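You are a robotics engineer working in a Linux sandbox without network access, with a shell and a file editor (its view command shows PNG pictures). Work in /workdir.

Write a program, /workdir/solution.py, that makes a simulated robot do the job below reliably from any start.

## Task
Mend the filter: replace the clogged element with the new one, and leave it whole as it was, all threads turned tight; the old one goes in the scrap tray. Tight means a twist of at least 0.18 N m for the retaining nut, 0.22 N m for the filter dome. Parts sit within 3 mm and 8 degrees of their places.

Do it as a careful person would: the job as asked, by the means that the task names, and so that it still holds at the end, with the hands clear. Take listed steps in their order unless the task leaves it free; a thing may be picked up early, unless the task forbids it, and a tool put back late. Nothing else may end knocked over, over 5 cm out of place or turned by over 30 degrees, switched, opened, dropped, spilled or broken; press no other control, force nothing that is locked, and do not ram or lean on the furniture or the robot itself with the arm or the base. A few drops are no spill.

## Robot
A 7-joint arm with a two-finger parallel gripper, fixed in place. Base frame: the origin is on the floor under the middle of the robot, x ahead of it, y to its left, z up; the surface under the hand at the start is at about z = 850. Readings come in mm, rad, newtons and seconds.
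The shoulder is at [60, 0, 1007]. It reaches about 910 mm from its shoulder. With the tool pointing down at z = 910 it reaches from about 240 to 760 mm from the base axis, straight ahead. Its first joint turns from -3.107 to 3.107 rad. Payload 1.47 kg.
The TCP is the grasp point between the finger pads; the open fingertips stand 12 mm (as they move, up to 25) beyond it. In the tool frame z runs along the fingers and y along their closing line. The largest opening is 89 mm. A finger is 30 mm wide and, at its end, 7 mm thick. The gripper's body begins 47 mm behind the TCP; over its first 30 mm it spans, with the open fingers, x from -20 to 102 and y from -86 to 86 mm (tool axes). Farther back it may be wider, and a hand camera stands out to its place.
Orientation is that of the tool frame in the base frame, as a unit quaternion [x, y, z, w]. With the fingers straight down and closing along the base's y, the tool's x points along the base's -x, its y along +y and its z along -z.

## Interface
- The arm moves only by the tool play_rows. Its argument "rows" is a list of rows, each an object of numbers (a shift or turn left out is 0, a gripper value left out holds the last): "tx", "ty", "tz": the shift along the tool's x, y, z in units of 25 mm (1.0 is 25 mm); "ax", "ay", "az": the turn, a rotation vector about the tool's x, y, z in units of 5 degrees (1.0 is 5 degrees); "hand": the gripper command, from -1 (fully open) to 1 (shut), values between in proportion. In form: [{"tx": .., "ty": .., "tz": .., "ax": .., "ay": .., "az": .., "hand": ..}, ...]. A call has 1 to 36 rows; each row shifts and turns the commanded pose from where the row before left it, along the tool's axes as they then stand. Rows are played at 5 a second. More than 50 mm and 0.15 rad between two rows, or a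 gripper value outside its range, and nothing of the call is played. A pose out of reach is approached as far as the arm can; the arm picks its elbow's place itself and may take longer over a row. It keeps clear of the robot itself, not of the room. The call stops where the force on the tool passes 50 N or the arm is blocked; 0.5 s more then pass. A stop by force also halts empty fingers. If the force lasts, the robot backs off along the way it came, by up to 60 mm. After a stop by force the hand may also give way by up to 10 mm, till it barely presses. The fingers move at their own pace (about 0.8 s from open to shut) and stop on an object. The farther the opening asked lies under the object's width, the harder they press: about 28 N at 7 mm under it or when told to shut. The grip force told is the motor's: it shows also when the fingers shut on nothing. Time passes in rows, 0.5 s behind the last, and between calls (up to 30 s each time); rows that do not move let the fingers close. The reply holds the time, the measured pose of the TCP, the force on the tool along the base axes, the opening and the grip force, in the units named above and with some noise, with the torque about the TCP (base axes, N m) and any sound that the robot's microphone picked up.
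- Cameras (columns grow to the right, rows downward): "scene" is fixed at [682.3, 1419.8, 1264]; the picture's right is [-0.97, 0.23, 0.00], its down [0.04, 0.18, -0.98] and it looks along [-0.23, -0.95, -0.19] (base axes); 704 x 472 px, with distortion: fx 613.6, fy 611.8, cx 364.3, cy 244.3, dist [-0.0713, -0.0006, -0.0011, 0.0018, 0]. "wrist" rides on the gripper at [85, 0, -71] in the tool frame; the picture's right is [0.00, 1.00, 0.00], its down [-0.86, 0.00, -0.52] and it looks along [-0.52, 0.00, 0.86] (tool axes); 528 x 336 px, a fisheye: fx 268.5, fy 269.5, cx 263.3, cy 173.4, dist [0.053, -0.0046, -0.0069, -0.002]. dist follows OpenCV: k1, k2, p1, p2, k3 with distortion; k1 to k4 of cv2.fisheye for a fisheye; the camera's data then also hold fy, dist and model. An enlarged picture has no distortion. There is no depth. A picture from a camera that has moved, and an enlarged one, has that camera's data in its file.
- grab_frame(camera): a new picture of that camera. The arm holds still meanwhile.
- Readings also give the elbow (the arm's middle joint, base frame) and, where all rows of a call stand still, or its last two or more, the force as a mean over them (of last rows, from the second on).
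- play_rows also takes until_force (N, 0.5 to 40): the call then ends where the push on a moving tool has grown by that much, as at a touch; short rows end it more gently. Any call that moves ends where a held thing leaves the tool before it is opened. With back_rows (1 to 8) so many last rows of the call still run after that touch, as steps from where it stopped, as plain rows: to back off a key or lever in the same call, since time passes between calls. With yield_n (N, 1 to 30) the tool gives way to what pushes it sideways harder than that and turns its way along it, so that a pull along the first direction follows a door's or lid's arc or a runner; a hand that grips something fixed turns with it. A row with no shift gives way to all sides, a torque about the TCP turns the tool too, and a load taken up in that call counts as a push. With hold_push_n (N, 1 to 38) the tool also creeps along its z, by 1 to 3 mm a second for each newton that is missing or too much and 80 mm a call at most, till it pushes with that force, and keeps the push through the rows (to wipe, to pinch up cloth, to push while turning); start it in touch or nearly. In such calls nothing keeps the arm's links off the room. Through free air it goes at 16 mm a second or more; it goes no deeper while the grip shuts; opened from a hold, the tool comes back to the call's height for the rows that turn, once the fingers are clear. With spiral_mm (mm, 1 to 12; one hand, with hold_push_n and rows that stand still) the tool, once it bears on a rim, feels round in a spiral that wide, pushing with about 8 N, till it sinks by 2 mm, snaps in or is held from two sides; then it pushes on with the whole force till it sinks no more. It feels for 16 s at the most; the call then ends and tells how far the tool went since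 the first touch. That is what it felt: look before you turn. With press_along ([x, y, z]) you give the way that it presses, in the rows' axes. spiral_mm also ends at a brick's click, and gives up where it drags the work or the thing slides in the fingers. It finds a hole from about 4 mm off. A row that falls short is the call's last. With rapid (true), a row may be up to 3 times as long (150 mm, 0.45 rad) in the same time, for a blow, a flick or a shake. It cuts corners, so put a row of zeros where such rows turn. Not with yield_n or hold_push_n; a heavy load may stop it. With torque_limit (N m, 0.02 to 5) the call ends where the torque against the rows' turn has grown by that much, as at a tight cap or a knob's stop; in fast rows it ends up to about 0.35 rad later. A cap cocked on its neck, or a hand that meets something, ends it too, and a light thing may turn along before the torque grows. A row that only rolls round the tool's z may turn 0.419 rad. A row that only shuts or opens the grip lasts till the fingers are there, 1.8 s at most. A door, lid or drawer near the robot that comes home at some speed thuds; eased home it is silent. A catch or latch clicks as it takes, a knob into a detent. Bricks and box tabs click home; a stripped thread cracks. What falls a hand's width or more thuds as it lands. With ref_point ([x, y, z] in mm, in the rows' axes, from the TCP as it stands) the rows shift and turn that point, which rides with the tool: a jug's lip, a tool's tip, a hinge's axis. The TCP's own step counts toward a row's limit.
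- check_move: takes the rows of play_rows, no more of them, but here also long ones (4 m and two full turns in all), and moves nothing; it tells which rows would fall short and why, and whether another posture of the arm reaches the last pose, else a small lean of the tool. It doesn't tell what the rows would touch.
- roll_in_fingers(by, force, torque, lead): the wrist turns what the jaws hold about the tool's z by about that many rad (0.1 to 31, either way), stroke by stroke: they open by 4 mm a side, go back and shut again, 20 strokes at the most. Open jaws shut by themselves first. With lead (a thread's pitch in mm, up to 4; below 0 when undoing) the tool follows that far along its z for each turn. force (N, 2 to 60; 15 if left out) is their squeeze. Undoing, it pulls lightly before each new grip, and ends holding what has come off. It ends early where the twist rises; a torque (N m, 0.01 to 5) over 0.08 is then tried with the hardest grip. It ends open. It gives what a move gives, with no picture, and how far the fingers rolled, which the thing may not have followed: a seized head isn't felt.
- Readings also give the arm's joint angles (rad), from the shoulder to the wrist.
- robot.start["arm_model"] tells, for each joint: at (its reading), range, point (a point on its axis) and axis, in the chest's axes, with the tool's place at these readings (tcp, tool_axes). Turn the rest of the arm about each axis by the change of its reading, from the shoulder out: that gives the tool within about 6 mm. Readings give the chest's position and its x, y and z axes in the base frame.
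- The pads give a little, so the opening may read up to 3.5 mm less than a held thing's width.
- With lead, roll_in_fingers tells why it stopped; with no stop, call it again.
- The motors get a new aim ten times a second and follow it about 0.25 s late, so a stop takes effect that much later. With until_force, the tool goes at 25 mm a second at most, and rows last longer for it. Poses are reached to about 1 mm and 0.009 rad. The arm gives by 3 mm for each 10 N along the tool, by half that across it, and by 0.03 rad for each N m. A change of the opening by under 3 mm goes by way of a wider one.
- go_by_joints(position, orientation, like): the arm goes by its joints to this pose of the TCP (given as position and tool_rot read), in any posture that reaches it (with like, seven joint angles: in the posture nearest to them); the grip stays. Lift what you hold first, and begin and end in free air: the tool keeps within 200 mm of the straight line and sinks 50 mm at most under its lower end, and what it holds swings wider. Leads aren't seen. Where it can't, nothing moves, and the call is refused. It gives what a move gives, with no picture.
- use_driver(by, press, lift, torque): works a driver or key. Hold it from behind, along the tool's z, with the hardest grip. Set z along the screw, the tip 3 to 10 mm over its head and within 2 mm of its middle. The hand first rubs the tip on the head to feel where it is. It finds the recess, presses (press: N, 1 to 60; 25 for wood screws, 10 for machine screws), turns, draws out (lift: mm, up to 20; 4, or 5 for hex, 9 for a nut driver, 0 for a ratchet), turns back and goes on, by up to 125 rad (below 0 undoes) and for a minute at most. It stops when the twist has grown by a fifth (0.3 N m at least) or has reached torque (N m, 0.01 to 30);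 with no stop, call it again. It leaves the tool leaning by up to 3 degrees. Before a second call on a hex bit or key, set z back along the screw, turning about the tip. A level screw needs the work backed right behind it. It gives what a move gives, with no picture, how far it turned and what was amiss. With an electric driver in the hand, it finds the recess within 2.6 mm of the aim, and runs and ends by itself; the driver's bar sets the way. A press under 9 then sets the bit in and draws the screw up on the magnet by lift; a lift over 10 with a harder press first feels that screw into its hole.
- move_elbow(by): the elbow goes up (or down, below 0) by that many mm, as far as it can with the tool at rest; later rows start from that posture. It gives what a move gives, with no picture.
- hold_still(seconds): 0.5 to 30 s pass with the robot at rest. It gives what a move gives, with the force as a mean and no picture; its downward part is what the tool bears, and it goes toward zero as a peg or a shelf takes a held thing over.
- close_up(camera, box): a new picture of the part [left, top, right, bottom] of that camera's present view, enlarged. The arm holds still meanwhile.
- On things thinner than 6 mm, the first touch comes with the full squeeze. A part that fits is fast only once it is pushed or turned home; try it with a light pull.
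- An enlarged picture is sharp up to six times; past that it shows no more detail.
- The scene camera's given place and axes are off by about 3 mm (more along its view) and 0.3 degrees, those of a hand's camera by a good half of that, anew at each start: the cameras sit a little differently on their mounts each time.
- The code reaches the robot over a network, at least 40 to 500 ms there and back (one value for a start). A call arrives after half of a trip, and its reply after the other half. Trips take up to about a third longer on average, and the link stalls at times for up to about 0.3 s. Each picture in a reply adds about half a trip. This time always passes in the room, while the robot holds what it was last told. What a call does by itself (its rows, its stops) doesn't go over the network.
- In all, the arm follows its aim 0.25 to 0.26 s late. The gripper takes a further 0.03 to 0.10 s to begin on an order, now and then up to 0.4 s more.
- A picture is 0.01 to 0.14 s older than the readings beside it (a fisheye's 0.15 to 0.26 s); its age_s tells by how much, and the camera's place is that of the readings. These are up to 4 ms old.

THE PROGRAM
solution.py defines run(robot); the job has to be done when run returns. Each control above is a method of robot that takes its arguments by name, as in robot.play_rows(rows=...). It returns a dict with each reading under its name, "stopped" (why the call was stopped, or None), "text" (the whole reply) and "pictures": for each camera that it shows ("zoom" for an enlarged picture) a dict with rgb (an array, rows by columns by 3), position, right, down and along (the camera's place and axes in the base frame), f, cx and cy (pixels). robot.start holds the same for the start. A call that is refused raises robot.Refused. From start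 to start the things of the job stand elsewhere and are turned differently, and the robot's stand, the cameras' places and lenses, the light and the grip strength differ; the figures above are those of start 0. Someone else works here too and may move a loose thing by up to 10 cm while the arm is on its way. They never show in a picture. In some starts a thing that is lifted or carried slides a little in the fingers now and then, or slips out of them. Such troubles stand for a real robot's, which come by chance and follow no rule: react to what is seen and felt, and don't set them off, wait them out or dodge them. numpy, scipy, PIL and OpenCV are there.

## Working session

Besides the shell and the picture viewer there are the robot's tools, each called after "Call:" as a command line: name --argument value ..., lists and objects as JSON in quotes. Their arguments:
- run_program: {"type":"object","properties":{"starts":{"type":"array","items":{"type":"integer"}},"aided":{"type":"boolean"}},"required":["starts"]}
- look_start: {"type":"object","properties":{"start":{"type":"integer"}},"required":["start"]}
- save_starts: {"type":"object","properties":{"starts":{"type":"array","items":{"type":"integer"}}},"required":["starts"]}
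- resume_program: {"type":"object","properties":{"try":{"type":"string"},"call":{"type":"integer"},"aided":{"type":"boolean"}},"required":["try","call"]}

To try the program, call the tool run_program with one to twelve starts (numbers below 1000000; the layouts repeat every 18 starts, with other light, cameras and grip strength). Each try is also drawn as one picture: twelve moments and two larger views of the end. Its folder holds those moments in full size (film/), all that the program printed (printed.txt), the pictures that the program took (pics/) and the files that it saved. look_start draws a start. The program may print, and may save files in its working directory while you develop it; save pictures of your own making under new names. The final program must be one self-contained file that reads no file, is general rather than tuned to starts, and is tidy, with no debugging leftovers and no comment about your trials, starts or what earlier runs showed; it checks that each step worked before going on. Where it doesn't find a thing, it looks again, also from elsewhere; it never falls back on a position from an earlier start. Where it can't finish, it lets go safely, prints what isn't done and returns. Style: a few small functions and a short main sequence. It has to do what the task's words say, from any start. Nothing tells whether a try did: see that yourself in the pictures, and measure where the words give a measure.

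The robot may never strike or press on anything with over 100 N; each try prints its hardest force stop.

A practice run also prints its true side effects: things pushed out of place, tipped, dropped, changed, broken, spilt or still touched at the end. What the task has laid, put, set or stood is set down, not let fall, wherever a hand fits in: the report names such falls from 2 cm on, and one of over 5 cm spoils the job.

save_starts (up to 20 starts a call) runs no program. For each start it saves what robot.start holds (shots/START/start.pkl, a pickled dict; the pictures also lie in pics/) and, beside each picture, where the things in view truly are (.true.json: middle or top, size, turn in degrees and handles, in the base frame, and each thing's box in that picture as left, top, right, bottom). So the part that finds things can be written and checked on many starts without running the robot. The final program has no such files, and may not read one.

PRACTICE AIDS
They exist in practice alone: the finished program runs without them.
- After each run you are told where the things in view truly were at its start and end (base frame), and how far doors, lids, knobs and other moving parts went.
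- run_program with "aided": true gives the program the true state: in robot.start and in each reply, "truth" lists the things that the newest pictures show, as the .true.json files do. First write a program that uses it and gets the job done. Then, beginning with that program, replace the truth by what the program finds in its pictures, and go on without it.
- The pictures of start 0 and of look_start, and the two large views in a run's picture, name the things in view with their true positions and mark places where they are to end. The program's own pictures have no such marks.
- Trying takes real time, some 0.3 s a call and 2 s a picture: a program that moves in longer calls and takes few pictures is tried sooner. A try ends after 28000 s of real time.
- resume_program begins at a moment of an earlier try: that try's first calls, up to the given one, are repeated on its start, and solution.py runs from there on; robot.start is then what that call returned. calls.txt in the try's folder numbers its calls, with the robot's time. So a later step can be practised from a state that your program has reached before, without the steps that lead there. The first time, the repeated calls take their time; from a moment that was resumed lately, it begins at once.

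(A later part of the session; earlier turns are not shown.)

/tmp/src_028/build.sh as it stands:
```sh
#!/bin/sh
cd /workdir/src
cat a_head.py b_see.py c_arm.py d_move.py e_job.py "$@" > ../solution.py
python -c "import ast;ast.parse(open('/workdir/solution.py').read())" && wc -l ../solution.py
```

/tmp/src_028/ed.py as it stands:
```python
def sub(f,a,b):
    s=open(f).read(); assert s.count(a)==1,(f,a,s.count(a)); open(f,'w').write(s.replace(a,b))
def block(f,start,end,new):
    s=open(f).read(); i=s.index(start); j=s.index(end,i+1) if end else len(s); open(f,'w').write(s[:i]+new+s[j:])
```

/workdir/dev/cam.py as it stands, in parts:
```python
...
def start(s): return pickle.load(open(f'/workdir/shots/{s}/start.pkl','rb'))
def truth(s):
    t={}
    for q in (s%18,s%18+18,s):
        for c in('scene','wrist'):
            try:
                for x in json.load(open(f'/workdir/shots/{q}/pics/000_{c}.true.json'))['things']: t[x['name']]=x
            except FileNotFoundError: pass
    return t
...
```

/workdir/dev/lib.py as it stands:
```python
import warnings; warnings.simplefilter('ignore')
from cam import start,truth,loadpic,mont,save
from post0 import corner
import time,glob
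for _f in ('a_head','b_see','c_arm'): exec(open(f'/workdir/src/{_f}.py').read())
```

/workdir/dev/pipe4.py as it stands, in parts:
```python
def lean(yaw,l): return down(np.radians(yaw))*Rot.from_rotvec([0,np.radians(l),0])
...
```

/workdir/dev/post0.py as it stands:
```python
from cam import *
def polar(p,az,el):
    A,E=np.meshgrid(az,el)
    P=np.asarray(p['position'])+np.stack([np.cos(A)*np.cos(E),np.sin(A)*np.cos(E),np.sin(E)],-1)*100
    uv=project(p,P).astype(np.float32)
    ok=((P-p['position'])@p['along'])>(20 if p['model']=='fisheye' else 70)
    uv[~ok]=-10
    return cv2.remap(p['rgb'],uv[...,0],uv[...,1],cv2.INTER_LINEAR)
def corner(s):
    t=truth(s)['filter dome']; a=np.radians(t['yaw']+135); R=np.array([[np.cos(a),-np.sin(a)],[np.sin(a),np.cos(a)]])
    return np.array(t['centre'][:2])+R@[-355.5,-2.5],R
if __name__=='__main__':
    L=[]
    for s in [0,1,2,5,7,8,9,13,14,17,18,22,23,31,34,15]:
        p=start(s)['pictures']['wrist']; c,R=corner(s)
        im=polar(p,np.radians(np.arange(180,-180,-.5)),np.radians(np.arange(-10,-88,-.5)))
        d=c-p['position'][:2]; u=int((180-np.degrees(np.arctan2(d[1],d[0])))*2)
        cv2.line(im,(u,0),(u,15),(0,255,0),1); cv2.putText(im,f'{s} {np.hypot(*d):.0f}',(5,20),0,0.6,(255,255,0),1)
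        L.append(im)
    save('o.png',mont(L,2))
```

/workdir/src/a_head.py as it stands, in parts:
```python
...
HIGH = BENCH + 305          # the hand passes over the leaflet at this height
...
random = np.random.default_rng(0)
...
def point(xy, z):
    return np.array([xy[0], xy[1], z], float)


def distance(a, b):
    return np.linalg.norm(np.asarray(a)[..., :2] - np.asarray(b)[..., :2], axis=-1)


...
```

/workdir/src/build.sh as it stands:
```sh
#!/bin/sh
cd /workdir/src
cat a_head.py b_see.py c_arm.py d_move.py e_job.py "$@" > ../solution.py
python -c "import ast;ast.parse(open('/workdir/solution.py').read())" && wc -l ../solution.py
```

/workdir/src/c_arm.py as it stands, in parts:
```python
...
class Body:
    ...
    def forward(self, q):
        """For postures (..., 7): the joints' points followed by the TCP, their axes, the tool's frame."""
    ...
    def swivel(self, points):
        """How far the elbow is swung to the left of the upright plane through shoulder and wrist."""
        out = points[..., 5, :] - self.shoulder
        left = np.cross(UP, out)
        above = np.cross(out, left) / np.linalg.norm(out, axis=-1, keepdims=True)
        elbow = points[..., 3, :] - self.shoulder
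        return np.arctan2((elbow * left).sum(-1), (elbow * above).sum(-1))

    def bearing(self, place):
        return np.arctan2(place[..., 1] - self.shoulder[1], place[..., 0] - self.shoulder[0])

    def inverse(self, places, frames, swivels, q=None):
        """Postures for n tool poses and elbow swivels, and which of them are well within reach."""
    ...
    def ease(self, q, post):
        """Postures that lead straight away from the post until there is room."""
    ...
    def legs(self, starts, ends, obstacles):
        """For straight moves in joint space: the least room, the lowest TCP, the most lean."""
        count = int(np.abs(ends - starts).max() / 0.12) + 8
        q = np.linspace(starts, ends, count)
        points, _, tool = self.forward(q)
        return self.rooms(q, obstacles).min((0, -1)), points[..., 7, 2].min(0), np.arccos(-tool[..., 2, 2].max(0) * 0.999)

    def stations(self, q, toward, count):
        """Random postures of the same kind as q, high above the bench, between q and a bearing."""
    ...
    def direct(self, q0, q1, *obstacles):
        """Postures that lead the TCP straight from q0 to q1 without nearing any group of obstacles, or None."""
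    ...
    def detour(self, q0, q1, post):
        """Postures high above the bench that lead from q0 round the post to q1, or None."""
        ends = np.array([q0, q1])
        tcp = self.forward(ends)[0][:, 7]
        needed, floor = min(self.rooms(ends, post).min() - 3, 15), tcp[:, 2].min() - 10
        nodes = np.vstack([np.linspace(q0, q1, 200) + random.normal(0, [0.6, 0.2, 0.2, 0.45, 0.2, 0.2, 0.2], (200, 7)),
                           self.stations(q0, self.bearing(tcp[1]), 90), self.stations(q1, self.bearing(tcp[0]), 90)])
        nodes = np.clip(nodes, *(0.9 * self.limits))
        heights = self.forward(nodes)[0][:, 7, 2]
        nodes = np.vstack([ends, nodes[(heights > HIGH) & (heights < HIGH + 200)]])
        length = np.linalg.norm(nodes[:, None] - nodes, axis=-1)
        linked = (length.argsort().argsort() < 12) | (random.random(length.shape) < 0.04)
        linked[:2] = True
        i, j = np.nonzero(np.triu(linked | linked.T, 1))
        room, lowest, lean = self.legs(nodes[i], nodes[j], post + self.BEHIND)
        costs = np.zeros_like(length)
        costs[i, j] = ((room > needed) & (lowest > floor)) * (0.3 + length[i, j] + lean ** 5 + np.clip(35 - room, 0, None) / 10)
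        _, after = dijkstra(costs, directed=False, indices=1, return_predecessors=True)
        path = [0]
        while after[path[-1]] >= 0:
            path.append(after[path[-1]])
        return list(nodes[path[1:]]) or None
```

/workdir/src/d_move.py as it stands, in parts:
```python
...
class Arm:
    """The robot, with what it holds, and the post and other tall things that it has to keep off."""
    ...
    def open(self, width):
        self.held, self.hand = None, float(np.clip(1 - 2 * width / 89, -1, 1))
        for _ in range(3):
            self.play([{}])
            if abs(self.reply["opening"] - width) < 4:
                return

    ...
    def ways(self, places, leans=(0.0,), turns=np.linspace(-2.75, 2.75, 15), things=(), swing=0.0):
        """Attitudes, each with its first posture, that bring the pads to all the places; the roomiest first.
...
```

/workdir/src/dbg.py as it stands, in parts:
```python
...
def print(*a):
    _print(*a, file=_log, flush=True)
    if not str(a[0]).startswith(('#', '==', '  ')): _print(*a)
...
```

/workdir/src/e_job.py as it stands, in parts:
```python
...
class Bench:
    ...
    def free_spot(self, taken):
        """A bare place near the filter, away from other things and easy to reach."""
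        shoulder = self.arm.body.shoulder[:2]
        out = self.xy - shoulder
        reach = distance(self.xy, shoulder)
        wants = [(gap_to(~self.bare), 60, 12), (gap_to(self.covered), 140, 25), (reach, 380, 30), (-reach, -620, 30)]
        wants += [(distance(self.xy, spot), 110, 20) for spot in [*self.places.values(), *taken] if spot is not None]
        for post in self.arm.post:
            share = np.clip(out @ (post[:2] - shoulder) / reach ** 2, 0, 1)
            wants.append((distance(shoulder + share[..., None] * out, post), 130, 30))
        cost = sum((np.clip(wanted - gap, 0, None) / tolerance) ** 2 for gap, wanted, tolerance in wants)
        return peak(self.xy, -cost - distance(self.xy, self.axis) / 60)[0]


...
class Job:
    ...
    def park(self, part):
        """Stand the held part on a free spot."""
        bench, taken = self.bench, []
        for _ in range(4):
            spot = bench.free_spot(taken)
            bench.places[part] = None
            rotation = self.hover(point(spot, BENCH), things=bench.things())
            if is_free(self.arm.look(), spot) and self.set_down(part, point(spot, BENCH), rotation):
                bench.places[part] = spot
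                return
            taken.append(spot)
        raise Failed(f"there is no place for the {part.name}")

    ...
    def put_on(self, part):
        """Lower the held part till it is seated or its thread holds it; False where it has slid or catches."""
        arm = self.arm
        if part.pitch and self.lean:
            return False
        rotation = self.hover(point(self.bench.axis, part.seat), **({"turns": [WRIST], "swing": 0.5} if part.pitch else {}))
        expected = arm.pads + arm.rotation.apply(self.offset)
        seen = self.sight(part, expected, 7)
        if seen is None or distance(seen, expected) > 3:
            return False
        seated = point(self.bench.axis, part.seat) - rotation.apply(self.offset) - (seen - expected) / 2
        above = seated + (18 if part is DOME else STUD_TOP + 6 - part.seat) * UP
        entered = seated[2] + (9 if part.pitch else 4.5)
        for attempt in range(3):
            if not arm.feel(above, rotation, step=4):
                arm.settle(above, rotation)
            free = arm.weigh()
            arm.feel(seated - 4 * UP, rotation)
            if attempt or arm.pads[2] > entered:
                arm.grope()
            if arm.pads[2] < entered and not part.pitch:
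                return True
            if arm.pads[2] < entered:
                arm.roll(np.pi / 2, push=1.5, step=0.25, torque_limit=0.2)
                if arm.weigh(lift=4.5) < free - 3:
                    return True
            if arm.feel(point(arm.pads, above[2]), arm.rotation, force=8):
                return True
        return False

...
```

```bash
cd /workdir/runs; awk '/== fetch filter dome/{p=1} p' 032_start3/log.txt | cut -c1-170 | grep -v -E "== detour|TRUTH" | awk '!/detour None/ || c++<3' | head -60; grep -c "detour None" 032_start3/log.txt
```

```text
== fetch filter dome
#287 play1  t587.9 [600.7, 289.6, 1013.2] y73 l[0 0] F[0.01, -0.05, 0.06] T0.0 o77.6 g0.1 j7 -0.62 sw -0.34 room 122 
#288 go_b0  t594.5 [505.9, 214.1, 1021.1] y26 l[ 2 -2] F[0.6, 0.1, 0.0] T0.01 o77.6 g0.1 j7 0.01 sw -0.00 room 87 
== pick filter dome
#289 close_up
  -> fit_rings filter dome foot [506.03 214.7  850.  ] d [1.8 0.2] fit 0.47
  colour [ 4.56 -0.02  0.02] [[ True]]
#290 play18 {'until_force': 4} t600.1 [507.7, 215.5, 955.8] y26 l[-7  3] F[-0.9, 0.4, 0.5] T0.0 o77.6 g0.0 j7 -0.00 sw -0.00 room 89 
#291 close_up
  -> fit_rings filter dome foot [507.83 214.9  850.  ] d [ 0.  -0.8] fit 0.46
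  colour [ 4.49 -0.   -0.  ] [[ True]]
#292 play14 {'until_force': 4} t604.2 [508.3, 214.6, 907.0] y26 l[-2 -2] F[0.1, 0.7, -0.3] T0.01 o77.6 g0.1 j7 0.00 sw -0.00 room 88 
#293 play1  t606.0 [508.3, 214.7, 907.3] y26 l[-2 -2] F[-0.06, -0.02, -0.03] T-0.02 o52.7 g27.7 j7 0.00 sw -0.00 room 88 
  -> pick filter dome True
  -> fetch filter dome True
== put_on filter dome
  -> put_on filter dome False
== park filter dome
== free_spot
  -> free_spot [411.03 264.7 ]
#294 play9  t608.5 [508.4, 215.2, 1016.0] y26 l[-2 -2] F[0.4, -0.9, -0.1] T0.0 o52.7 g27.8 j7 0.00 sw -0.00 room 88 
#295 go_b0  t610.5 [483.6, 227.1, 1016.6] y34 l[-86 -60] F[-0.5, 1.1, -0.9] T-0.01 o52.7 g28.2 j7 -0.05 sw -0.07 room 81 
#296 go_b0  t612.0 [459.3, 240.2, 1016.6] y43 l[-130  -62] F[0.4, -0.2, 0.1] T-0.02 o52.7 g27.8 j7 -0.10 sw -0.18 room 81 
#297 go_b0  t613.5 [435.6, 251.6, 1017.5] y52 l[-106  -33] F[0.3, 0.1, -0.5] T0.03 o52.7 g27.7 j7 -0.14 sw -0.29 room 74 
#298 go_b0  t614.8 [411.0, 265.1, 1017.6] y59 l[0 0] F[0.6, 0.4, 0.3] T-0.03 o52.7 g27.2 j7 -0.12 sw -0.39 room 50 
#299 grab_frame
  -> is_free True
== set_down filter dome
#300 play21 {'until_force': 4} t620.1 [410.7, 264.2, 921.6] y59 l[-2 -1] F[0.0, 0.2, -1.3] T0.0 o52.7 g27.8 j7 -0.16 sw -0.27 room 46 
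#301 play13 {'until_force': 4} t622.8 [411.4, 265.8, 907.3] y59 l[-2 -1] F[-0.8, -0.3, 0.2] T-0.02 o52.7 g27.5 j7 -0.18 sw -0.23 room 45 stopped in row 10: the force on t
#302 play6 {'until_force': 4} t624.1 [411.2, 265.5, 907.2] y59 l[0 0] F[0.4, -0.3, 0.2] T0.01 o52.7 g27.1 j7 -0.18 sw -0.24 room 44 stopped in row 3: the force on the too
#303 play1  t625.4 [411.3, 265.7, 907.2] y59 l[0 0] F[0.03, -0.14, -0.09] T0.01 o69.9 g0.0 j7 -0.18 sw -0.24 room 44 
#304 play8  t627.6 [411.1, 266.2, 957.2] y59 l[0 0] F[0.8, -0.3, 0.1] T0.02 o69.9 g0.1 j7 -0.13 sw -0.34 room 48 
#305 play5  t629.4 [411.6, 264.4, 1002.5] y59 l[0 0] F[-0.3, -0.3, -0.8] T0.01 o69.9 g0.0 j7 -0.11 sw -0.40 room 52 
  -> set_down filter dome True
  -> park filter dome None
== fetch filter dome
#306 play1  t630.5 [411.6, 264.4, 1002.5] y59 l[0 0] F[0.22, 0.1, 0.12] T0.02 o78.1 g0.1 j7 -0.11 sw -0.40 room 51 
#307 go_b0  t632.5 [411.4, 264.1, 1021.4] y59 l[2 1] F[1.0, -1.1, 0.1] T-0.02 o78.1 g0.0 j7 -0.12 sw -0.40 room 50 
== pick filter dome
#308 close_up
  -> fit_rings filter dome foot [411.03 264.7  850.  ] d [-0.4  0. ] fit 0.48
  colour [ 4.5  -0.03  0.02] [[ True]]
#309 play18 {'until_force': 4} t637.6 [409.3, 264.6, 956.0] y60 l[-1 -3] F[0.1, 0.0, -0.1] T0.01 o78.1 g0.1 j7 -0.14 sw -0.33 room 47 
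#310 play2  t638.7 [410.7, 265.2, 956.3] y60 l[-1 -3] F[0.5, -0.1, 0.2] T-0.03 o78.1 g0.1 j7 -0.14 sw -0.32 room 47 
#311 close_up
  -> fit_rings filter dome foot [410.63 264.7  850.  ] d [0.4 0. ] fit 0.47
  colour [ 4.31 -0.01 -0.01] [[ True]]
#312 play14 {'until_force': 4} t642.8 [410.8, 265.7, 905.7] y60 l[-1 -3] F[-0.2, 0.6, 0.5] T0.01 o78.1 g0.0 j7 -0.19 sw -0.22 room 43 
#313 play2  t643.9 [411.2, 264.4, 905.4] y59 l[3 6] F[0.6, -0.4, 0.2] T0.01 o78.1 g0.0 j7 -0.19 sw -0.23 room 45 
#314 play1  t645.7 [411.1, 264.5, 905.4] y59 l[3 6] F[0.17, 0.02, 0.25] T-0.02 o52.7 g27.5 j7 -0.19 sw -0.23 room 45 
  -> pick filter dome True
  -> fetch filter dome True
== put_on filter dome
  -> put_on filter dome False
== park filter dome
== free_spot
  -> free_spot [221.03 404.7 ]
#315 play9  t648.2 [411.4, 264.6, 1017.7] y59 l[3 6] F[0.8, -0.1, -0.6] T0.0 o52.7 g27.8 j7 -0.11 sw -0.40 room 50 
#316 play12  t653.3 [411.6, 264.9, 1171.8] y59 l[3 6] F[0.5, -0.4, 0.1] T-0.02 o52.7 g27.7 j7 -0.22 sw -0.32 room 43 
23
```

```bash
cd /workdir/runs; awk '/^#316/{p=1} p' 032_start3/log.txt | cut -c1-170 | grep -v -E "== detour|TRUTH" | uniq -c | head -24
```

```text
      1 #316 play12  t653.3 [411.6, 264.9, 1171.8] y59 l[3 6] F[0.5, -0.4, 0.1] T-0.02 o52.7 g27.7 j7 -0.22 sw -0.32 room 43 
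     23   -> detour None
      1   -> detour 8
      1 #317 go_b0  t678.4 [397.3, 157.4, 1183.0] y5 l[-134   63] F[0.3, 0.4, -0.6] T-0.01 o52.7 g27.5 j7 0.65 sw -0.60 room 103 
      1 #318 go_b0  t680.3 [344.7, 60.3, 1208.4] y-50 l[-166  124] F[0.6, -0.1, -1.4] T0.01 o52.7 g27.7 j7 1.48 sw -0.79 room 147 
      1 #319 go_b0  t682.1 [260.0, -12.5, 1231.5] y-106 l[-126  127] F[-0.5, 0.9, -0.2] T-0.02 o52.7 g27.7 j7 2.28 sw -0.97 room 200 
      1 #320 go_b0  t683.4 [255.4, 79.3, 1226.8] y-84 l[-165   75] F[-0.1, -0.1, -0.7] T0.01 o52.7 g27.7 j7 2.31 sw -0.93 room 101 
      1 #321 go_b0  t684.8 [209.4, 162.9, 1222.6] y-62 l[-182    6] F[0.3, 0.2, -1.3] T0.03 o52.7 g27.3 j7 2.32 sw -0.85 room 39 
      1 #322 go_b0  t686.3 [130.0, 221.8, 1217.8] y-40 l[-172  -61] F[-0.6, 0.0, -1.1] T-0.02 o52.7 g27.6 j7 2.33 sw -0.78 room 33 
      1 #323 go_b0  t687.5 [87.8, 270.6, 1235.7] y-27 l[-83 -48] F[0.2, -0.2, -0.5] T0.05 o52.7 g27.3 j7 2.28 sw -0.69 room 43 
      1 #324 go_by_joints REFUSED it found no way there; nothing moved [24.48426568635977, 307.3807849544871, 1254.0177929281906] like [-0.55  0.47  2.6   1.53 -0.26  2.    2.23]
      1 Stopped: there is no clear way past the post. Not done: screw the dome on.
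      1 == park filter dome
      1 == free_spot
      1   -> free_spot [416.03 254.7 ]
      1   -> detour 3
      1 #325 go_b0  t691.1 [152.2, 212.3, 1231.7] y-57 l[-115   24] F[-0.1, -1.0, -0.5] T-0.01 o52.7 g28.1 j7 2.64 sw -0.98 room 30 
      1 #326 go_b0  t692.8 [322.0, 74.7, 1269.0] y-91 l[110  19] F[0.1, 1.4, -0.4] T-0.01 o52.7 g27.5 j7 2.36 sw -0.93 room 108 
      1 #327 go_b0  t694.7 [317.8, -168.2, 1313.0] y-125 l[ 145 -233] F[1.3, 0.1, 0.7] T-0.01 o52.7 g27.3 j7 2.08 sw -0.89 room 313 
      1 #328 go_b0  t696.5 [464.1, 7.6, 1180.8] y-90 l[141 -70] F[-0.3, 0.4, -0.5] T0.02 o52.7 g27.8 j7 2.07 sw -0.80 room 229 
      1 #329 go_b0  t698.2 [416.0, 255.3, 1017.2] y-55 l[1 2] F[-0.2, -0.5, -0.5] T-0.02 o52.7 g27.7 j7 2.02 sw -0.66 room 66 
      1 #330 grab_frame
      1   -> is_free True
      1 == set_down filter dome
```

```bash
cd /workdir/dev; cat > t54c.py <<'E'
from lib import *
for _f in ('d_move','e_job'): exec(open(f'/workdir/src/{_f}.py').read())
np.set_printoptions(precision=2,suppress=True,linewidth=200)
class R: start=start(54)
a=Arm(R); a.post=[(136.8,320.5,30,3000)]; b=a.body
q0=b.ease(a.posture,a.post)[-1]; a.reply=dict(a.reply); a.reply['joint angles']=q0
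sh=b.shoulder[:2]; foot=np.array([495,325.]); perch=sh+(foot-sh)*min(.9,540/distance(foot,sh))
for rot,q1 in a.ways(point(perch,HIGH),turns=[-2.2,-1.4,1.4,2.2]):
    o=[]
    for k in range(8):
        r=b.detour(q0,q1,a.post)
        if r is None: o.append('None'); continue
        P=np.array([q0]+r); room,low,lean=b.legs(P[:-1],P[1:],a.post); o.append('%d:%.1f'%(len(r),lean.max()))
    print(q1,o)
E
python t54c.py; cat ../runs/032_start54/log.txt | cut -c1-150 | uniq -c | sed -n '6,12p'
```

```text
[-0.37  0.26  1.24  1.31 -0.25  1.74  1.58] ['None', 'None', 'None', 'None', 'None', 'None', 'None', 'None']
[-0.37  0.26  1.24  1.31 -0.25  1.74  2.38] ['None', 'None', 'None', 'None', 'None', 'None', 'None', 'None']
[-0.37  0.26  1.24  1.31 -0.25  1.74 -1.22] ['None', '4:1.6', 'None', 'None', 'None', 'None', 'None', 'None']
[-0.37  0.26  1.24  1.31 -0.25  1.74 -2.02] ['None', 'None', 'None', 'None', 'None', 'None', 'None', 'None']
      1 #1 play1  t2.0 [91.8, 380.5, 1115.1] y180 l[0 0] F[-0.03, -0.14, 0.04] T-0.02 o0.0 g22.7 j7 1.07 sw 0.58 room 445 
      1   -> find_post [[ 136.8  320.5   30.  3000. ]]
      1 #2 go_b0  t7.7 [65.3, 395.3, 1104.4] y-176 l[18 13] F[-0.7, 0.6, -0.2] T0.01 o0.0 g22.5 j7 1.06 sw 0.62 room 21 
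      1 == detour
      1   -> detour None
      1 == detour
      1   -> detour None
```

```bash
cd /workdir/src; cat > /tmp/e.py <<'E'
from ed import *
f='c_arm.py'
block(f,'        nodes = np.vstack([np.linspace(q0, q1, 200)','        nodes = np.clip','''        near, far = self.bearing(tcp)
        tucked = np.array([near + 0.3 * np.sign(near - far), -0.4, 0, 1.8, 0, 1.8, 0])
        nodes = np.vstack([np.linspace(q0, q1, 40) + random.normal(0, 0.2, (40, 7)),
                           np.linspace(q0, tucked, 100) + random.normal(0, 0.3, (100, 7)),
                           self.stations(q0, far, 60), self.stations(tucked, far, 60), self.stations(q1, near, 60)])
''')
f='e_job.py'
sub(f,'if part.pitch and self.lean:','if part.pitch and abs(self.lean) > 0.1:')
sub(f,'''            spot = bench.free_spot(taken)
            bench.places[part] = None
''','''            bench.places[part] = None
            spot = bench.free_spot(taken)
''')
sub(f,'''        out = self.xy - shoulder
        reach =''','''        reach =''')
sub(f,'''            share = np.clip(out @ (post[:2] - shoulder) / reach ** 2, 0, 1)
            wants.append((distance(shoulder + share[..., None] * out, post), 130, 30))
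''','''            bearing = self.arm.body.bearing
            aside = (bearing(self.xy) - bearing(np.array(post))) * np.sign(bearing(self.axis) - bearing(np.array(post)))
            wants.append((aside * distance(post, shoulder), 140, 18))
''')
E
PYTHONPATH=. python /tmp/e.py; cd ../dev; python t54c.py; cat > tall.py <<'E'
import os; os.environ['OMP_NUM_THREADS']=os.environ['OPENBLAS_NUM_THREADS']='1'
from lib import *
for _f in ('d_move','e_job'): exec(open(f'/workdir/src/{_f}.py').read())
np.set_printoptions(precision=2,suppress=True,linewidth=200)
def one(s):
    class R: start=start(s)
    a=Arm(R); a.post=[(*corner(s)[0],30,3000)]; b=a.body
    q0=([a.posture]+b.ease(a.posture,a.post))[-1]
    P,_,T=b.forward(q0)
    if q0[5]>0 and P[7,2]<1171: q0=b.inverse(point(P[7],1171)[None],T[None],b.swivel(P)[None],q0[None])[0][0]
    a.reply=dict(a.reply); a.reply['joint angles']=q0
    sh=b.shoulder[:2]; foot=np.array(truth(s)['filter dome']['centre'][:2]); perch=sh+(foot-sh)*min(.9,540/distance(foot,sh))
    q1=a.ways(point(perch,HIGH),turns=[-2.2,-1.4,1.4,2.2])[0][1]
    if b.direct(q0,q1,a.post): return
    o=[]
    for k in range(3):
        t0=time.time(); r=b.detour(q0,q1,a.post)
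        if r is None: o.append('None'); continue
        P=np.array([q0]+r); room,low,lean=b.legs(P[:-1],P[1:],a.post); o.append('%d:l%.1f r%.0f %.0fs'%(len(r),lean.max(),room.min(),time.time()-t0))
    return '%d %s'%(s,o)
from multiprocessing import Pool
with Pool(os.cpu_count()) as p: print('\n'.join(x for x in p.map(one,range(72)) if x))
E
nproc; timeout 550 python tall.py; python fs.py | cut -c1-170
```

```text
[-0.37  0.26  1.24  1.31 -0.25  1.74  1.58] ['6:1.8', '5:1.6', '6:1.8', '6:1.5', '6:1.9', '6:2.1', '6:1.6', '9:1.6']
[-0.37  0.26  1.24  1.31 -0.25  1.74  2.38] ['5:1.6', '9:1.6', '7:1.4', '6:1.5', '9:1.4', '8:1.6', '7:1.7', '7:1.6']
[-0.37  0.26  1.24  1.31 -0.25  1.74 -1.22] ['6:1.6', '8:1.7', '8:1.5', '6:1.7', '8:1.5', '7:1.5', '7:1.6', '6:1.5']
[-0.37  0.26  1.24  1.31 -0.25  1.74 -2.02] ['6:1.5', '4:1.7', '7:1.5', '6:1.5', '5:1.7', '7:1.4', '7:1.6', '6:1.8']
2
8 ['2:l0.1 r23 9s', '2:l0.0 r25 3s', '2:l0.0 r25 6s']
34 ['2:l0.1 r27 8s', '2:l0.0 r27 8s', '2:l0.1 r27 4s']
39 ['2:l0.2 r22 4s', '2:l0.0 r22 7s', '2:l0.2 r22 5s']
40 ['6:l0.1 r17 3s', '4:l0.0 r20 5s', '4:l0.6 r23 5s']
49 ['2:l0.3 r44 6s', '2:l0.3 r42 6s', '2:l0.3 r36 3s']
51 ['4:l0.1 r28 5s', '4:l0.3 r28 4s', '3:l0.1 r28 4s']
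54 ['8:l1.7 r22 2s', '6:l1.8 r22 1s', '6:l1.8 r22 2s']
56 ['2:l0.1 r25 7s', '2:l0.2 r25 4s', '2:l0.1 r25 6s']
65 ['2:l0.3 r23 6s', '2:l0.4 r23 4s', '2:l0.2 r23 5s']
70 ['2:l0.1 r27 7s', '2:l0.3 r27 6s', '2:l0.1 r25 6s']
0 | filter-leaf 121 | 786 | [352. 337.] leaf 215 ax 143 tray 136 new 134 rad 446 | [584. 390.] leaf 120 ax 111 tray 243 new 128 rad 653 | 238
14 | filter-leaf 156 | 755 | [468. 193.] leaf 261 ax 105 tray 165 new 138 rad 451 | [426. 350.] leaf 167 ax 119 tray 255 new 299 rad 506 | 163
2 | filter-leaf 125 | 726 | [510. 408.] leaf 213 ax 99 tray 192 new 122 rad 607 | [430. 340.] leaf 250 ax 136 tray 135 new 218 rad 503 | 105
5 | filter-leaf 80 | 878 | [414. 438.] leaf 166 ax 113 tray 123 new 172 rad 564 | [507. 463.] leaf 116 ax 160 tray 212 new 267 rad 644 | 96
7 | filter-leaf 157 | 764 | [488. 436.] leaf 224 ax 110 tray 227 new 108 rad 611 | [580. 393.] leaf 124 ax 109 tray 238 new 175 rad 652 | 102
1 | filter-leaf 126 | 780 | [443. 410.] leaf 216 ax 100 tray 197 new 148 rad 561 | [363. 340.] leaf 246 ax 133 tray 136 new 250 rad 455 | 106
10 | filter-leaf 131 | 774 | [410. 243.] leaf 143 ax 118 tray 165 new 304 rad 426 | [480. 425.] leaf 206 ax 101 tray 130 new 110 rad 598 | 195
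11 | filter-leaf 164 | 759 | [311. 358.] leaf 262 ax 103 tray 178 new 111 rad 438 | [501. 323.] leaf 132 ax 117 tray 241 new 110 rad 547 | 193
12 | filter-leaf 152 | 722 | [430. 322.] leaf 254 ax 105 tray 142 new 136 rad 491 | [355. 275.] leaf 294 ax 176 tray 134 new 225 rad 403 | 89
13 | filter-leaf 97 | 818 | [537. 410.] leaf 104 ax 190 tray 276 new 113 rad 629 | [324. 465.] leaf 274 ax 187 tray 133 new 108 rad 535 | 220
15 | filter-leaf 122 | 751 | [423. 338.] leaf 235 ax 143 tray 135 new 127 rad 496 | [558. 431.] leaf 199 ax 105 tray 226 new 107 rad 659 | 164
16 | filter-leaf 122 | 828 | [374. 344.] leaf 156 ax 122 tray 148 new 280 rad 466 | [402. 251.] leaf 96 ax 189 tray 244 new 365 rad 424 | 97
3 | filter-leaf 108 | 742 | [508. 215.] leaf 129 ax 119 tray 161 new 241 rad 497 | [486. 140.] leaf 98 ax 189 tray 234 new 319 rad 448 | 78
4 | filter-leaf 154 | 680 | [476. 179.] leaf 181 ax 117 tray 199 new 250 rad 453 | [500.  82.] leaf 102 ax 184 tray 297 new 300 rad 448 | 101
6 | filter-leaf 139 | 785 | [369. 414.] leaf 236 ax 126 tray 133 new 131 rad 517 | [292. 439.] leaf 307 ax 207 tray 194 new 164 rad 496 | 81
8 | filter-leaf 79 | 777 | [374. 342.] leaf 114 ax 124 tray 138 new 260 rad 464 | [452. 532.] leaf 134 ax 100 tray 122 new 99 rad 661 | 205
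```

```bash
cd /workdir/src; ./build.sh dbg.py; cat > /workdir/dev/sm.sh <<'E'
#!/bin/sh
# short summary of the notable events of a batch
for d in /workdir/runs/$1_*; do
echo "$(basename $d): $(grep -c '^#' $d/log.txt) calls; minroom $(grep -o 'room -\?[0-9]*' $d/log.txt | cut -d' ' -f2 | tail -n +3 | sort -n | head -1); spirals $(grep -c spiral_mm $d/log.txt); surveys $(grep -c '== survey' $d/log.txt); detours $(grep -c '== detour' $d/log.txt); $(grep -E -- '-> .* False|slipped|missed|no longer|REFUSED|leant|passed its limit|crack' $d/log.txt | sed 's/  -> //; s/^\(#[0-9]*\).*\(REFUSED\|leant\|passed its limit\|crack\).*/\1 \2/' | cut -c1-50 | tr '\n' ';') $(grep -E 'TRUTH .* tilt ([3-9][0-9]|1[0-9][0-9])' $d/log.txt | tail -1) $(grep -c 'TRUTH leaflet' $d/log.txt)/$(grep -c 'TRUTH scrap tray' $d/log.txt)"
done
E
chmod +x /workdir/dev/sm.sh; /workdir/dev/sm.sh 032
```

```text
1007 ../solution.py
032_start11: 373 calls; minroom 95; spirals 1; surveys 1; detours 0; put_on retaining nut False;put_on retaining nut False;  1/1
032_start12: 312 calls; minroom 83; spirals 1; surveys 1; detours 0; put_on retaining nut False;  1/1
032_start3: 337 calls; minroom 30; spirals 0; surveys 2; detours 26; pick new element False;pick new element False;put_on filter dome False;put_on filter dome False;#324 REFUSED;  1/1
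032_start54: 2 calls; minroom ; spirals 0; surveys 0; detours 24;   0/1
```

Call:
run_program --starts '[54,73,75,76,78,80,81,82,85,87,88,89]' --aided true

```text
start 54: the program ran to its end; ended at 161 s after 30 calls; force stops 0; side effects: none; picture: runs/033_start54/film.png
truly, at the start (base frame, mm): new element middle [459.0, 417.0, 870.0], turned 35.0 degrees; retaining nut middle [495.0, 325.0, 943.0], turned -135.0 degrees; filter dome middle [495.0, 325.0, 922.0], turned -135.0 degrees; clogged element middle [495.0, 325.0, 916.0], turned -135.0 degrees; scrap tray middle [414.0, 216.0, 864.0], turned -135.0 degrees
truly, at the end (base frame, mm): new element middle [459.0, 417.0, 870.0], turned 35.0 degrees; retaining nut middle [495.0, 325.0, 943.0], turned -135.0 degrees; filter dome middle [495.0, 325.0, 922.0], turned -135.0 degrees; clogged element middle [495.0, 325.0, 916.0], turned -135.0 degrees; vac scrap top [414.0, 216.0, 854.0], turned -135.0 degrees
Stopped: there is no clear way past the post. Not done: find the filter and its parts; take the dome off; take the nut off; put the clogged element in the tray; fit the new element; screw the nut on; screw the dome on.

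start 73: the program ran to its end; ended at 754 s after 324 calls; force stops 0; side effects: none; picture: runs/033_start73/film.png
truly, at the start (base frame, mm): new element middle [513.0, 539.0, 870.0], turned 96.0 degrees; retaining nut middle [495.0, 325.0, 943.0], turned -135.0 degrees; filter dome middle [495.0, 325.0, 922.0], turned -135.0 degrees; clogged element middle [495.0, 325.0, 916.0], turned -135.0 degrees; vac scrap top [414.0, 216.0, 854.0], turned -135.0 degrees; scrap tray middle [414.0, 216.0, 864.0], turned -135.0 degrees; leaflet middle [642.0, 142.0, 983.0], turned -122.0 degrees
truly, at the end (base frame, mm): new element middle [495.0, 326.0, 916.0], turned 82.0 degrees; retaining nut middle [495.0, 325.0, 943.0], turned 18.0 degrees; filter dome middle [495.0, 325.0, 922.0], turned 114.0 degrees; clogged element middle [414.0, 218.0, 874.0], turned -140.0 degrees; vac scrap top [414.0, 216.0, 854.0], turned -135.0 degrees; scrap tray middle [414.0, 216.0, 864.0], turned -135.0 degrees; leaflet middle [642.0, 142.0, 983.0], turned -122.0 degrees
The filter is mended.

start 75: the program ran to its end; ended at 646 s after 328 calls; force stops 0; side effects: none; picture: runs/033_start75/film.png
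truly, at the start (base frame, mm): new element middle [602.0, 435.0, 870.0], turned 121.0 degrees; retaining nut middle [601.0, 290.0, 943.0], turned -135.0 degrees; filter dome middle [601.0, 290.0, 922.0], turned -135.0 degrees; clogged element middle [601.0, 290.0, 916.0], turned -135.0 degrees; vac scrap top [477.0, 380.0, 854.0], turned 122.0 degrees; leaflet middle [741.0, 140.0, 983.0], turned -131.0 degrees; scrap tray middle [477.0, 380.0, 864.0], turned 122.0 degrees
truly, at the end (base frame, mm): new element middle [601.0, 290.0, 916.0], turned 157.0 degrees; retaining nut middle [601.0, 290.0, 943.0], turned -31.0 degrees; filter dome middle [601.0, 290.0, 922.0], turned 58.0 degrees; clogged element middle [478.0, 380.0, 874.0], turned -100.0 degrees; vac scrap top [477.0, 380.0, 854.0], turned 122.0 degrees; leaflet middle [741.0, 140.0, 983.0], turned -131.0 degrees; scrap tray middle [477.0, 380.0, 864.0], turned 122.0 degrees
The filter is mended.

start 76: the program ran to its end; ended at 628 s after 309 calls; force stops 0; side effects: none; picture: runs/033_start76/film.png
truly, at the start (base frame, mm): new element middle [683.0, 319.0, 870.0], turned -7.0 degrees; retaining nut middle [566.0, 255.0, 943.0], turned -135.0 degrees; filter dome middle [566.0, 255.0, 922.0], turned -135.0 degrees; clogged element middle [566.0, 255.0, 916.0], turned -135.0 degrees; vac scrap top [480.0, 381.0, 854.0], turned 34.0 degrees; scrap tray middle [480.0, 381.0, 864.0], turned 34.0 degrees
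truly, at the end (base frame, mm): new element middle [566.0, 255.0, 916.0], turned 38.0 degrees; retaining nut middle [566.0, 255.0, 943.0], turned 24.0 degrees; filter dome middle [566.0, 255.0, 922.0], turned 81.0 degrees; clogged element middle [480.0, 383.0, 874.0], turned -97.0 degrees; vac scrap top [480.0, 381.0, 854.0], turned 34.0 degrees; scrap tray middle [480.0, 381.0, 864.0], turned 34.0 degrees; leaflet middle [753.0, 88.0, 983.0], turned -127.0 degrees
The filter is mended.

start 78: the program ran to its end; ended at 582 s after 317 calls; force stops 0; side effects: none; picture: runs/033_start78/film.png
truly, at the start (base frame, mm): new element middle [425.0, 534.0, 870.0], turned 106.0 degrees; retaining nut middle [495.0, 396.0, 943.0], turned -135.0 degrees; filter dome middle [495.0, 396.0, 922.0], turned -135.0 degrees; clogged element middle [495.0, 396.0, 916.0], turned -135.0 degrees; vac scrap top [414.0, 286.0, 854.0], turned -135.0 degrees; scrap tray middle [414.0, 286.0, 864.0], turned -135.0 degrees; leaflet middle [608.0, 182.0, 983.0], turned -138.0 degrees
truly, at the end (base frame, mm): new element middle [495.0, 396.0, 916.0], turned 93.0 degrees; retaining nut middle [495.0, 396.0, 943.0], turned -51.0 degrees; filter dome middle [495.0, 396.0, 922.0], turned 102.0 degrees; clogged element middle [415.0, 289.0, 874.0], turned -138.0 degrees; vac scrap top [414.0, 286.0, 854.0], turned -135.0 degrees; scrap tray middle [414.0, 286.0, 864.0], turned -135.0 degrees; leaflet middle [608.0, 182.0, 983.0], turned -138.0 degrees
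The filter is mended.

start 80: the program ran to its end; ended at 583 s after 303 calls; force stops 0; side effects: none; picture: runs/033_start80/film.png
truly, at the start (base frame, mm): new element middle [383.0, 603.0, 870.0], turned -138.0 degrees; retaining nut middle [460.0, 431.0, 943.0], turned -135.0 degrees; filter dome middle [460.0, 431.0, 922.0], turned -135.0 degrees; clogged element middle [460.0, 431.0, 916.0], turned -135.0 degrees; vac scrap top [342.0, 477.0, 854.0], turned 170.0 degrees; leaflet middle [572.0, 268.0, 983.0], turned -117.0 degrees
truly, at the end (base frame, mm): new element middle [460.0, 431.0, 916.0], turned 174.0 degrees; retaining nut middle [460.0, 431.0, 943.0], turned -54.0 degrees; filter dome middle [460.0, 431.0, 922.0], turned 113.0 degrees; clogged element middle [344.0, 478.0, 874.0], turned -122.0 degrees; vac scrap top [342.0, 477.0, 854.0], turned 170.0 degrees; leaflet middle [572.0, 268.0, 983.0], turned -117.0 degrees; scrap tray middle [342.0, 477.0, 864.0], turned 170.0 degrees
The filter is mended.

start 81: the program ran to its end; ended at 580 s after 303 calls; force stops 0; side effects: none; picture: runs/033_start81/film.png
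truly, at the start (base frame, mm): new element middle [383.0, 485.0, 870.0], turned 68.0 degrees; retaining nut middle [424.0, 325.0, 943.0], turned -135.0 degrees; filter dome middle [424.0, 325.0, 922.0], turned -135.0 degrees; clogged element middle [424.0, 325.0, 916.0], turned -135.0 degrees; vac scrap top [302.0, 409.0, 854.0], turned 147.0 degrees; scrap tray middle [302.0, 409.0, 864.0], turned 147.0 degrees; leaflet middle [524.0, 161.0, 983.0], turned -155.0 degrees
truly, at the end (base frame, mm): new element middle [424.0, 325.0, 916.0], turned 53.0 degrees; retaining nut middle [424.0, 325.0, 943.0], turned 55.0 degrees; filter dome middle [424.0, 325.0, 922.0], turned 0.0 degrees; clogged element middle [302.0, 410.0, 874.0], turned -118.0 degrees; vac scrap top [302.0, 410.0, 854.0], turned 147.0 degrees; leaflet middle [524.0, 161.0, 983.0], turned -155.0 degrees; scrap tray middle [302.0, 410.0, 864.0], turned 147.0 degrees
The filter is mended.

start 82: the program ran to its end; ended at 564 s after 302 calls; force stops 0; side effects: none; picture: runs/033_start82/film.png
truly, at the start (base frame, mm): new element middle [539.0, 516.0, 870.0], turned -41.0 degrees; retaining nut middle [495.0, 325.0, 943.0], turned -135.0 degrees; filter dome middle [495.0, 325.0, 922.0], turned -135.0 degrees; clogged element middle [495.0, 325.0, 916.0], turned -135.0 degrees; vac scrap top [349.0, 400.0, 854.0], turned 144.0 degrees; scrap tray middle [349.0, 400.0, 864.0], turned 144.0 degrees
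truly, at the end (base frame, mm): new element middle [495.0, 326.0, 916.0], turned -74.0 degrees; retaining nut middle [495.0, 325.0, 943.0], turned 19.0 degrees; filter dome middle [495.0, 325.0, 922.0], turned 128.0 degrees; clogged element middle [349.0, 402.0, 874.0], turned -118.0 degrees; vac scrap top [349.0, 400.0, 854.0], turned 144.0 degrees; leaflet middle [672.0, 183.0, 983.0], turned -130.0 degrees; scrap tray middle [349.0, 400.0, 864.0], turned 144.0 degrees
The filter is mended.

start 85: the program ran to its end; ended at 648 s after 319 calls; force stops 0; side effects: none; picture: runs/033_start85/film.png
truly, at the start (base frame, mm): new element middle [423.0, 425.0, 870.0], turned 171.0 degrees; retaining nut middle [389.0, 290.0, 943.0], turned -135.0 degrees; filter dome middle [389.0, 290.0, 922.0], turned -135.0 degrees; clogged element middle [389.0, 290.0, 916.0], turned -135.0 degrees; vac scrap top [264.0, 348.0, 854.0], turned -46.0 degrees; leaflet middle [512.0, 141.0, 983.0], turned -135.0 degrees; scrap tray middle [264.0, 348.0, 864.0], turned -46.0 degrees
truly, at the end (base frame, mm): new element middle [389.0, 290.0, 916.0], turned 162.0 degrees; retaining nut middle [389.0, 290.0, 943.0], turned 89.0 degrees; filter dome middle [389.0, 290.0, 922.0], turned 158.0 degrees; clogged element middle [265.0, 351.0, 874.0], turned -118.0 degrees; vac scrap top [264.0, 348.0, 854.0], turned -46.0 degrees; leaflet middle [512.0, 141.0, 983.0], turned -135.0 degrees; scrap tray middle [264.0, 348.0, 864.0], turned -46.0 degrees
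The filter is mended.

start 87: the program ran to its end; ended at 620 s after 324 calls; force stops 0; side effects: none; picture: runs/033_start87/film.png
truly, at the start (base frame, mm): new element middle [455.0, 461.0, 870.0], turned 79.0 degrees; retaining nut middle [566.0, 325.0, 943.0], turned -135.0 degrees; filter dome middle [566.0, 325.0, 922.0], turned -135.0 degrees; clogged element middle [566.0, 325.0, 916.0], turned -135.0 degrees; vac scrap top [484.0, 216.0, 854.0], turned -135.0 degrees; scrap tray middle [484.0, 216.0, 864.0], turned -135.0 degrees
truly, at the end (base frame, mm): new element middle [566.0, 325.0, 916.0], turned 62.0 degrees; retaining nut middle [566.0, 325.0, 943.0], turned -15.0 degrees; filter dome middle [566.0, 325.0, 922.0], turned 103.0 degrees; clogged element middle [484.0, 218.0, 874.0], turned -139.0 degrees; vac scrap top [484.0, 216.0, 854.0], turned -135.0 degrees; leaflet middle [712.0, 163.0, 983.0], turned -133.0 degrees; scrap tray middle [484.0, 216.0, 864.0], turned -135.0 degrees
The filter is mended.

start 88: the program ran to its end; ended at 866 s after 362 calls; force stops 0; side effects: none; picture: runs/033_start88/film.png
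truly, at the start (base frame, mm): new element middle [446.0, 615.0, 870.0], turned -124.0 degrees; retaining nut middle [460.0, 431.0, 943.0], turned -135.0 degrees; filter dome middle [460.0, 431.0, 922.0], turned -135.0 degrees; clogged element middle [460.0, 431.0, 916.0], turned -135.0 degrees; vac scrap top [331.0, 487.0, 854.0], turned 79.0 degrees
truly, at the end (base frame, mm): new element middle [459.0, 432.0, 916.0], turned -138.0 degrees; retaining nut middle [460.0, 431.0, 943.0], turned 39.0 degrees; filter dome middle [460.0, 431.0, 922.0], turned 128.0 degrees; clogged element middle [330.0, 490.0, 874.0], turned -121.0 degrees; vac scrap top [331.0, 487.0, 854.0], turned 79.0 degrees; leaflet middle [652.0, 329.0, 983.0], turned -148.0 degrees; scrap tray middle [331.0, 487.0, 864.0], turned 79.0 degrees
The filter is mended.

start 89: the program ran to its end; ended at 619 s after 318 calls; force stops 0; side effects: none; picture: runs/033_start89/film.png
truly, at the start (base frame, mm): new element middle [473.0, 535.0, 870.0], turned 88.0 degrees; retaining nut middle [530.0, 290.0, 943.0], turned -135.0 degrees; filter dome middle [530.0, 290.0, 922.0], turned -135.0 degrees; clogged element middle [530.0, 290.0, 916.0], turned -135.0 degrees; vac scrap top [414.0, 327.0, 854.0], turned 136.0 degrees; scrap tray middle [414.0, 327.0, 864.0], turned 136.0 degrees; leaflet middle [633.0, 117.0, 983.0], turned -116.0 degrees
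truly, at the end (base frame, mm): new element middle [531.0, 290.0, 916.0], turned 21.0 degrees; retaining nut middle [530.0, 290.0, 943.0], turned 73.0 degrees; filter dome middle [530.0, 290.0, 922.0], turned 40.0 degrees; clogged element middle [414.0, 329.0, 874.0], turned -101.0 degrees; vac scrap top [414.0, 327.0, 854.0], turned 136.0 degrees; leaflet middle [633.0, 117.0, 983.0], turned -116.0 degrees; scrap tray middle [414.0, 327.0, 864.0], turned 136.0 degrees
The filter is mended.
```

```bash
cd /workdir; dev/sm.sh 033 | cut -c1-330; cp solution.py /workdir/dev/solution_033_dbg.py; cp -r src /tmp/src_033; grep -v -E "== detour|TRUTH" runs/033_start54/log.txt | sed 's/it found no way there; nothing moved//; s/\(\.[0-9][0-9]\)[0-9]*/\1/g' | cut -c1-175 | sed 's/F\[.*j7/j7/' | grep -v "detour" | head -48
```

```text
033_start54: 30 calls; minroom 39; spirals 0; surveys 0; detours 24; #3 REFUSED;#4 REFUSED;#5 REFUSED;#8 REFUSED;#9 REFUSED;#12 REFUSED;#13 REFUSED;#14 REFUSED;#15 REFUSED;#16 REFUSED;#17 REFUSED;#18 REFUSED;#19 REFUSED;#20 REFUSED;#21 REFUSED;#22 REFUSED;#23 REFUSED;#24 REFUSED;#25 REFUSED;#26 REFUSED;#27 REFUSED;#28 REFUSED;#2
033_start73: 324 calls; minroom 73; spirals 0; surveys 1; detours 0;   1/1
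033_start75: 328 calls; minroom 48; spirals 0; surveys 2; detours 0; pick new element False;pick new element False;  1/1
033_start76: 309 calls; minroom 20; spirals 0; surveys 1; detours 1;   1/1
033_start78: 317 calls; minroom 43; spirals 0; surveys 1; detours 0;   1/1
033_start80: 303 calls; minroom 103; spirals 0; surveys 1; detours 0;   1/1
033_start81: 303 calls; minroom 86; spirals 0; surveys 1; detours 1;   1/1
033_start82: 302 calls; minroom 55; spirals 0; surveys 1; detours 0;   1/1
033_start85: 319 calls; minroom 77; spirals 1; surveys 1; detours 0;   1/1
033_start87: 324 calls; minroom 16; spirals 0; surveys 1; detours 0;   1/1
033_start88: 362 calls; minroom 27; spirals 0; surveys 2; detours 23; #5 REFUSED;#6 REFUSED;#8 REFUSED;#9 REFUSED;#10 REFUSED;#11 REFUSED;#12 REFUSED;#13 REFUSED;#14 REFUSED;#15 REFUSED;#16 REFUSED;#17 REFUSED;#18 REFUSED;#19 REFUSED;#20 REFUSED;#21 REFUSED;#22 REFUSED;#23 REFUSED;#24 REFUSED;#25 REFUSED;#26 REFUSED;#27 REFUSED;
033_start89: 318 calls; minroom 90; spirals 0; surveys 1; detours 0; tighten retaining nut False;  1/1
#1 play1  t1.8 [91.8, 380.5, 1115.1] y180 l[0 0] j7 1.07 sw 0.58 room 445 
  -> find_post [[ 136.8  320.5   30.  3000. ]]
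#2 go_b0  t7.1 [65.8, 395.3, 1104.5] y-176 l[24 15] j7 1.07 sw 0.62 room 20 
#3 go_by_joints REFUSED  [-59.82, 666.12, 1348.52] like [-0.52 -0.42  1.73  1.3  -1.68 -0.44  1.48] from [-0.75 -0.5   1.81  1.35 -2.67 -1.62  1.07]
#4 go_by_joints REFUSED  [-80.75, 479.88, 1171.89] like [-0.28 -0.37  1.54  1.46 -2.23 -1.22  0.89] from [-0.75 -0.5   1.81  1.35 -2.67 -1.62  1.07]
#5 go_by_joints REFUSED  [30.66, 479.47, 1114.24] like [-0.56 -0.45  1.69  1.42 -2.5  -1.26  1.01] from [-0.75 -0.5   1.81  1.35 -2.67 -1.62  1.07]
#6 go_b0  t23.9 [-114.0, 582.2, 1358.6] y-163 l[-313  946] j7 0.75 sw 0.33 room 39 
#7 go_b0  t26.3 [-18.3, 651.2, 1219.6] y125 l[283 809] j7 0.48 sw -0.07 room 62 
#8 go_by_joints REFUSED  [-13.26, 403.68, 1279.79] like [ 1.81 -0.5   0.28  1.96 -0.8   1.33  0.38] from [ 1.09  0.09  0.74  1.67 -0.95  0.68  0.48]
#9 go_by_joints REFUSED  [-11.33, 518.50, 1245.01] like [ 1.37 -0.2   0.51  1.73 -0.62  1.14  0.81] from [ 1.09  0.09  0.74  1.67 -0.95  0.68  0.48]
#10 go_b0  t37.0 [-18.7, 560.6, 1242.4] y71 l[406 659] j7 0.95 sw 0.09 room 111 
#11 go_b0  t38.6 [-28.1, 440.6, 1252.8] y25 l[385 475] j7 1.42 sw 0.24 room 116 
#12 go_by_joints REFUSED  [-43.08, 302.43, 1251.94] like [ 1.75 -0.51  0.24  1.74 -0.19  1.74  1.9 ] from [ 1.47 -0.32  0.46  1.72 -0.42  1.37  1.42]
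#13 go_by_joints REFUSED  [-52.23, 287.66, 1264.82] like [ 1.4  -0.37  0.35  1.48  0.14  2.01  1.36] from [ 1.47 -0.32  0.46  1.72 -0.42  1.37  1.42]
#14 go_by_joints REFUSED  [-54.26, 304.01, 1239.15] like [ 1.89 -0.53  0.19  1.82 -0.24  1.67  1.55] from [ 1.47 -0.32  0.46  1.72 -0.42  1.37  1.42]
#15 go_by_joints REFUSED  [-31.24, 323.85, 1246.02] like [ 1.59 -0.48  0.31  1.72 -0.16  1.7   1.97] from [ 1.47 -0.32  0.46  1.72 -0.42  1.37  1.42]
#16 go_by_joints REFUSED  [-71.51, 174.65, 1217.36] like [ 2.37 -0.7  -0.07  1.89 -0.05  1.95  2.19] from [ 1.47 -0.32  0.46  1.72 -0.42  1.37  1.42]
#17 go_by_joints REFUSED  [-51.86, 263.15, 1239.59] like [ 1.52 -0.49  0.26  1.67  0.13  1.95  1.39] from [ 1.47 -0.32  0.46  1.72 -0.42  1.37  1.42]
#18 go_by_joints REFUSED  [-32.89, 302.14, 1261.56] like [ 1.68 -0.51  0.27  1.7  -0.18  1.76  1.27] from [ 1.47 -0.32  0.46  1.72 -0.42  1.37  1.42]
#19 go_by_joints REFUSED  [-24.99, 150.92, 1228.25] like [ 2.16 -0.79 -0.03  1.89 -0.02  2.05  1.67] from [ 1.47 -0.32  0.46  1.72 -0.42  1.37  1.42]
#20 go_by_joints REFUSED  [-73.34, 308.62, 1249.19] like [ 1.8  -0.47  0.26  1.72 -0.19  1.71  1.66] from [ 1.47 -0.32  0.46  1.72 -0.42  1.37  1.42]
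#21 go_by_joints REFUSED  [-16.32, 343.62, 1238.74] like [ 1.58 -0.45  0.28  1.73 -0.18  1.67  2.01] from [ 1.47 -0.32  0.46  1.72 -0.42  1.37  1.42]
#22 go_by_joints REFUSED  [-48.88, 189.13, 1208.17] like [ 2.21 -0.71 -0.05  1.93 -0.04  1.93  2.08] from [ 1.47 -0.32  0.46  1.72 -0.42  1.37  1.42]
#23 go_by_joints REFUSED  [-22.16, 313.35, 1249.14] like [ 1.71 -0.51  0.23  1.76 -0.21  1.71  1.85] from [ 1.47 -0.32  0.46  1.72 -0.42  1.37  1.42]
#24 go_by_joints REFUSED  [-41.81, 304.74, 1253.22] like [ 1.78 -0.51  0.23  1.74 -0.21  1.72  0.99] from [ 1.47 -0.32  0.46  1.72 -0.42  1.37  1.42]
#25 go_by_joints REFUSED  [-23.52, 168.43, 1190.43] like [ 2.1  -0.83 -0.03  2.04 -0.02  1.93  1.12] from [ 1.47 -0.32  0.46  1.72 -0.42  1.37  1.42]
#26 go_by_joints REFUSED  [-43.83, 254.18, 1208.00] like [ 1.65 -0.56  0.18  1.83  0.1   1.86  2.51] from [ 1.47 -0.32  0.46  1.72 -0.42  1.37  1.42]
#27 go_by_joints REFUSED  [-15.68, 319.60, 1262.26] like [ 1.81 -0.49  0.16  1.71 -0.26  1.73  1.55] from [ 1.47 -0.32  0.46  1.72 -0.42  1.37  1.42]
#28 go_by_joints REFUSED  [-163.27, 268.53, 1231.34] like [ 1.84 -0.3   0.31  1.55  0.1   1.88  2.41] from [ 1.47 -0.32  0.46  1.72 -0.42  1.37  1.42]
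#29 go_by_joints REFUSED  [-26.64, 306.15, 1241.01] like [ 1.75 -0.55  0.22  1.81 -0.22  1.69  1.84] from [ 1.47 -0.32  0.46  1.72 -0.42  1.37  1.42]
#30 go_by_joints REFUSED  [-48.22, 359.60, 1214.60] like [ 1.58 -0.41  0.34  1.77 -0.16  1.59  1.74] from [ 1.47 -0.32  0.46  1.72 -0.42  1.37  1.42]
Stopped: there is no clear way past the post. Not done: find the filter and its parts; take the dome off; take the nut off; put the clogged element in the tray; fit the new el
```

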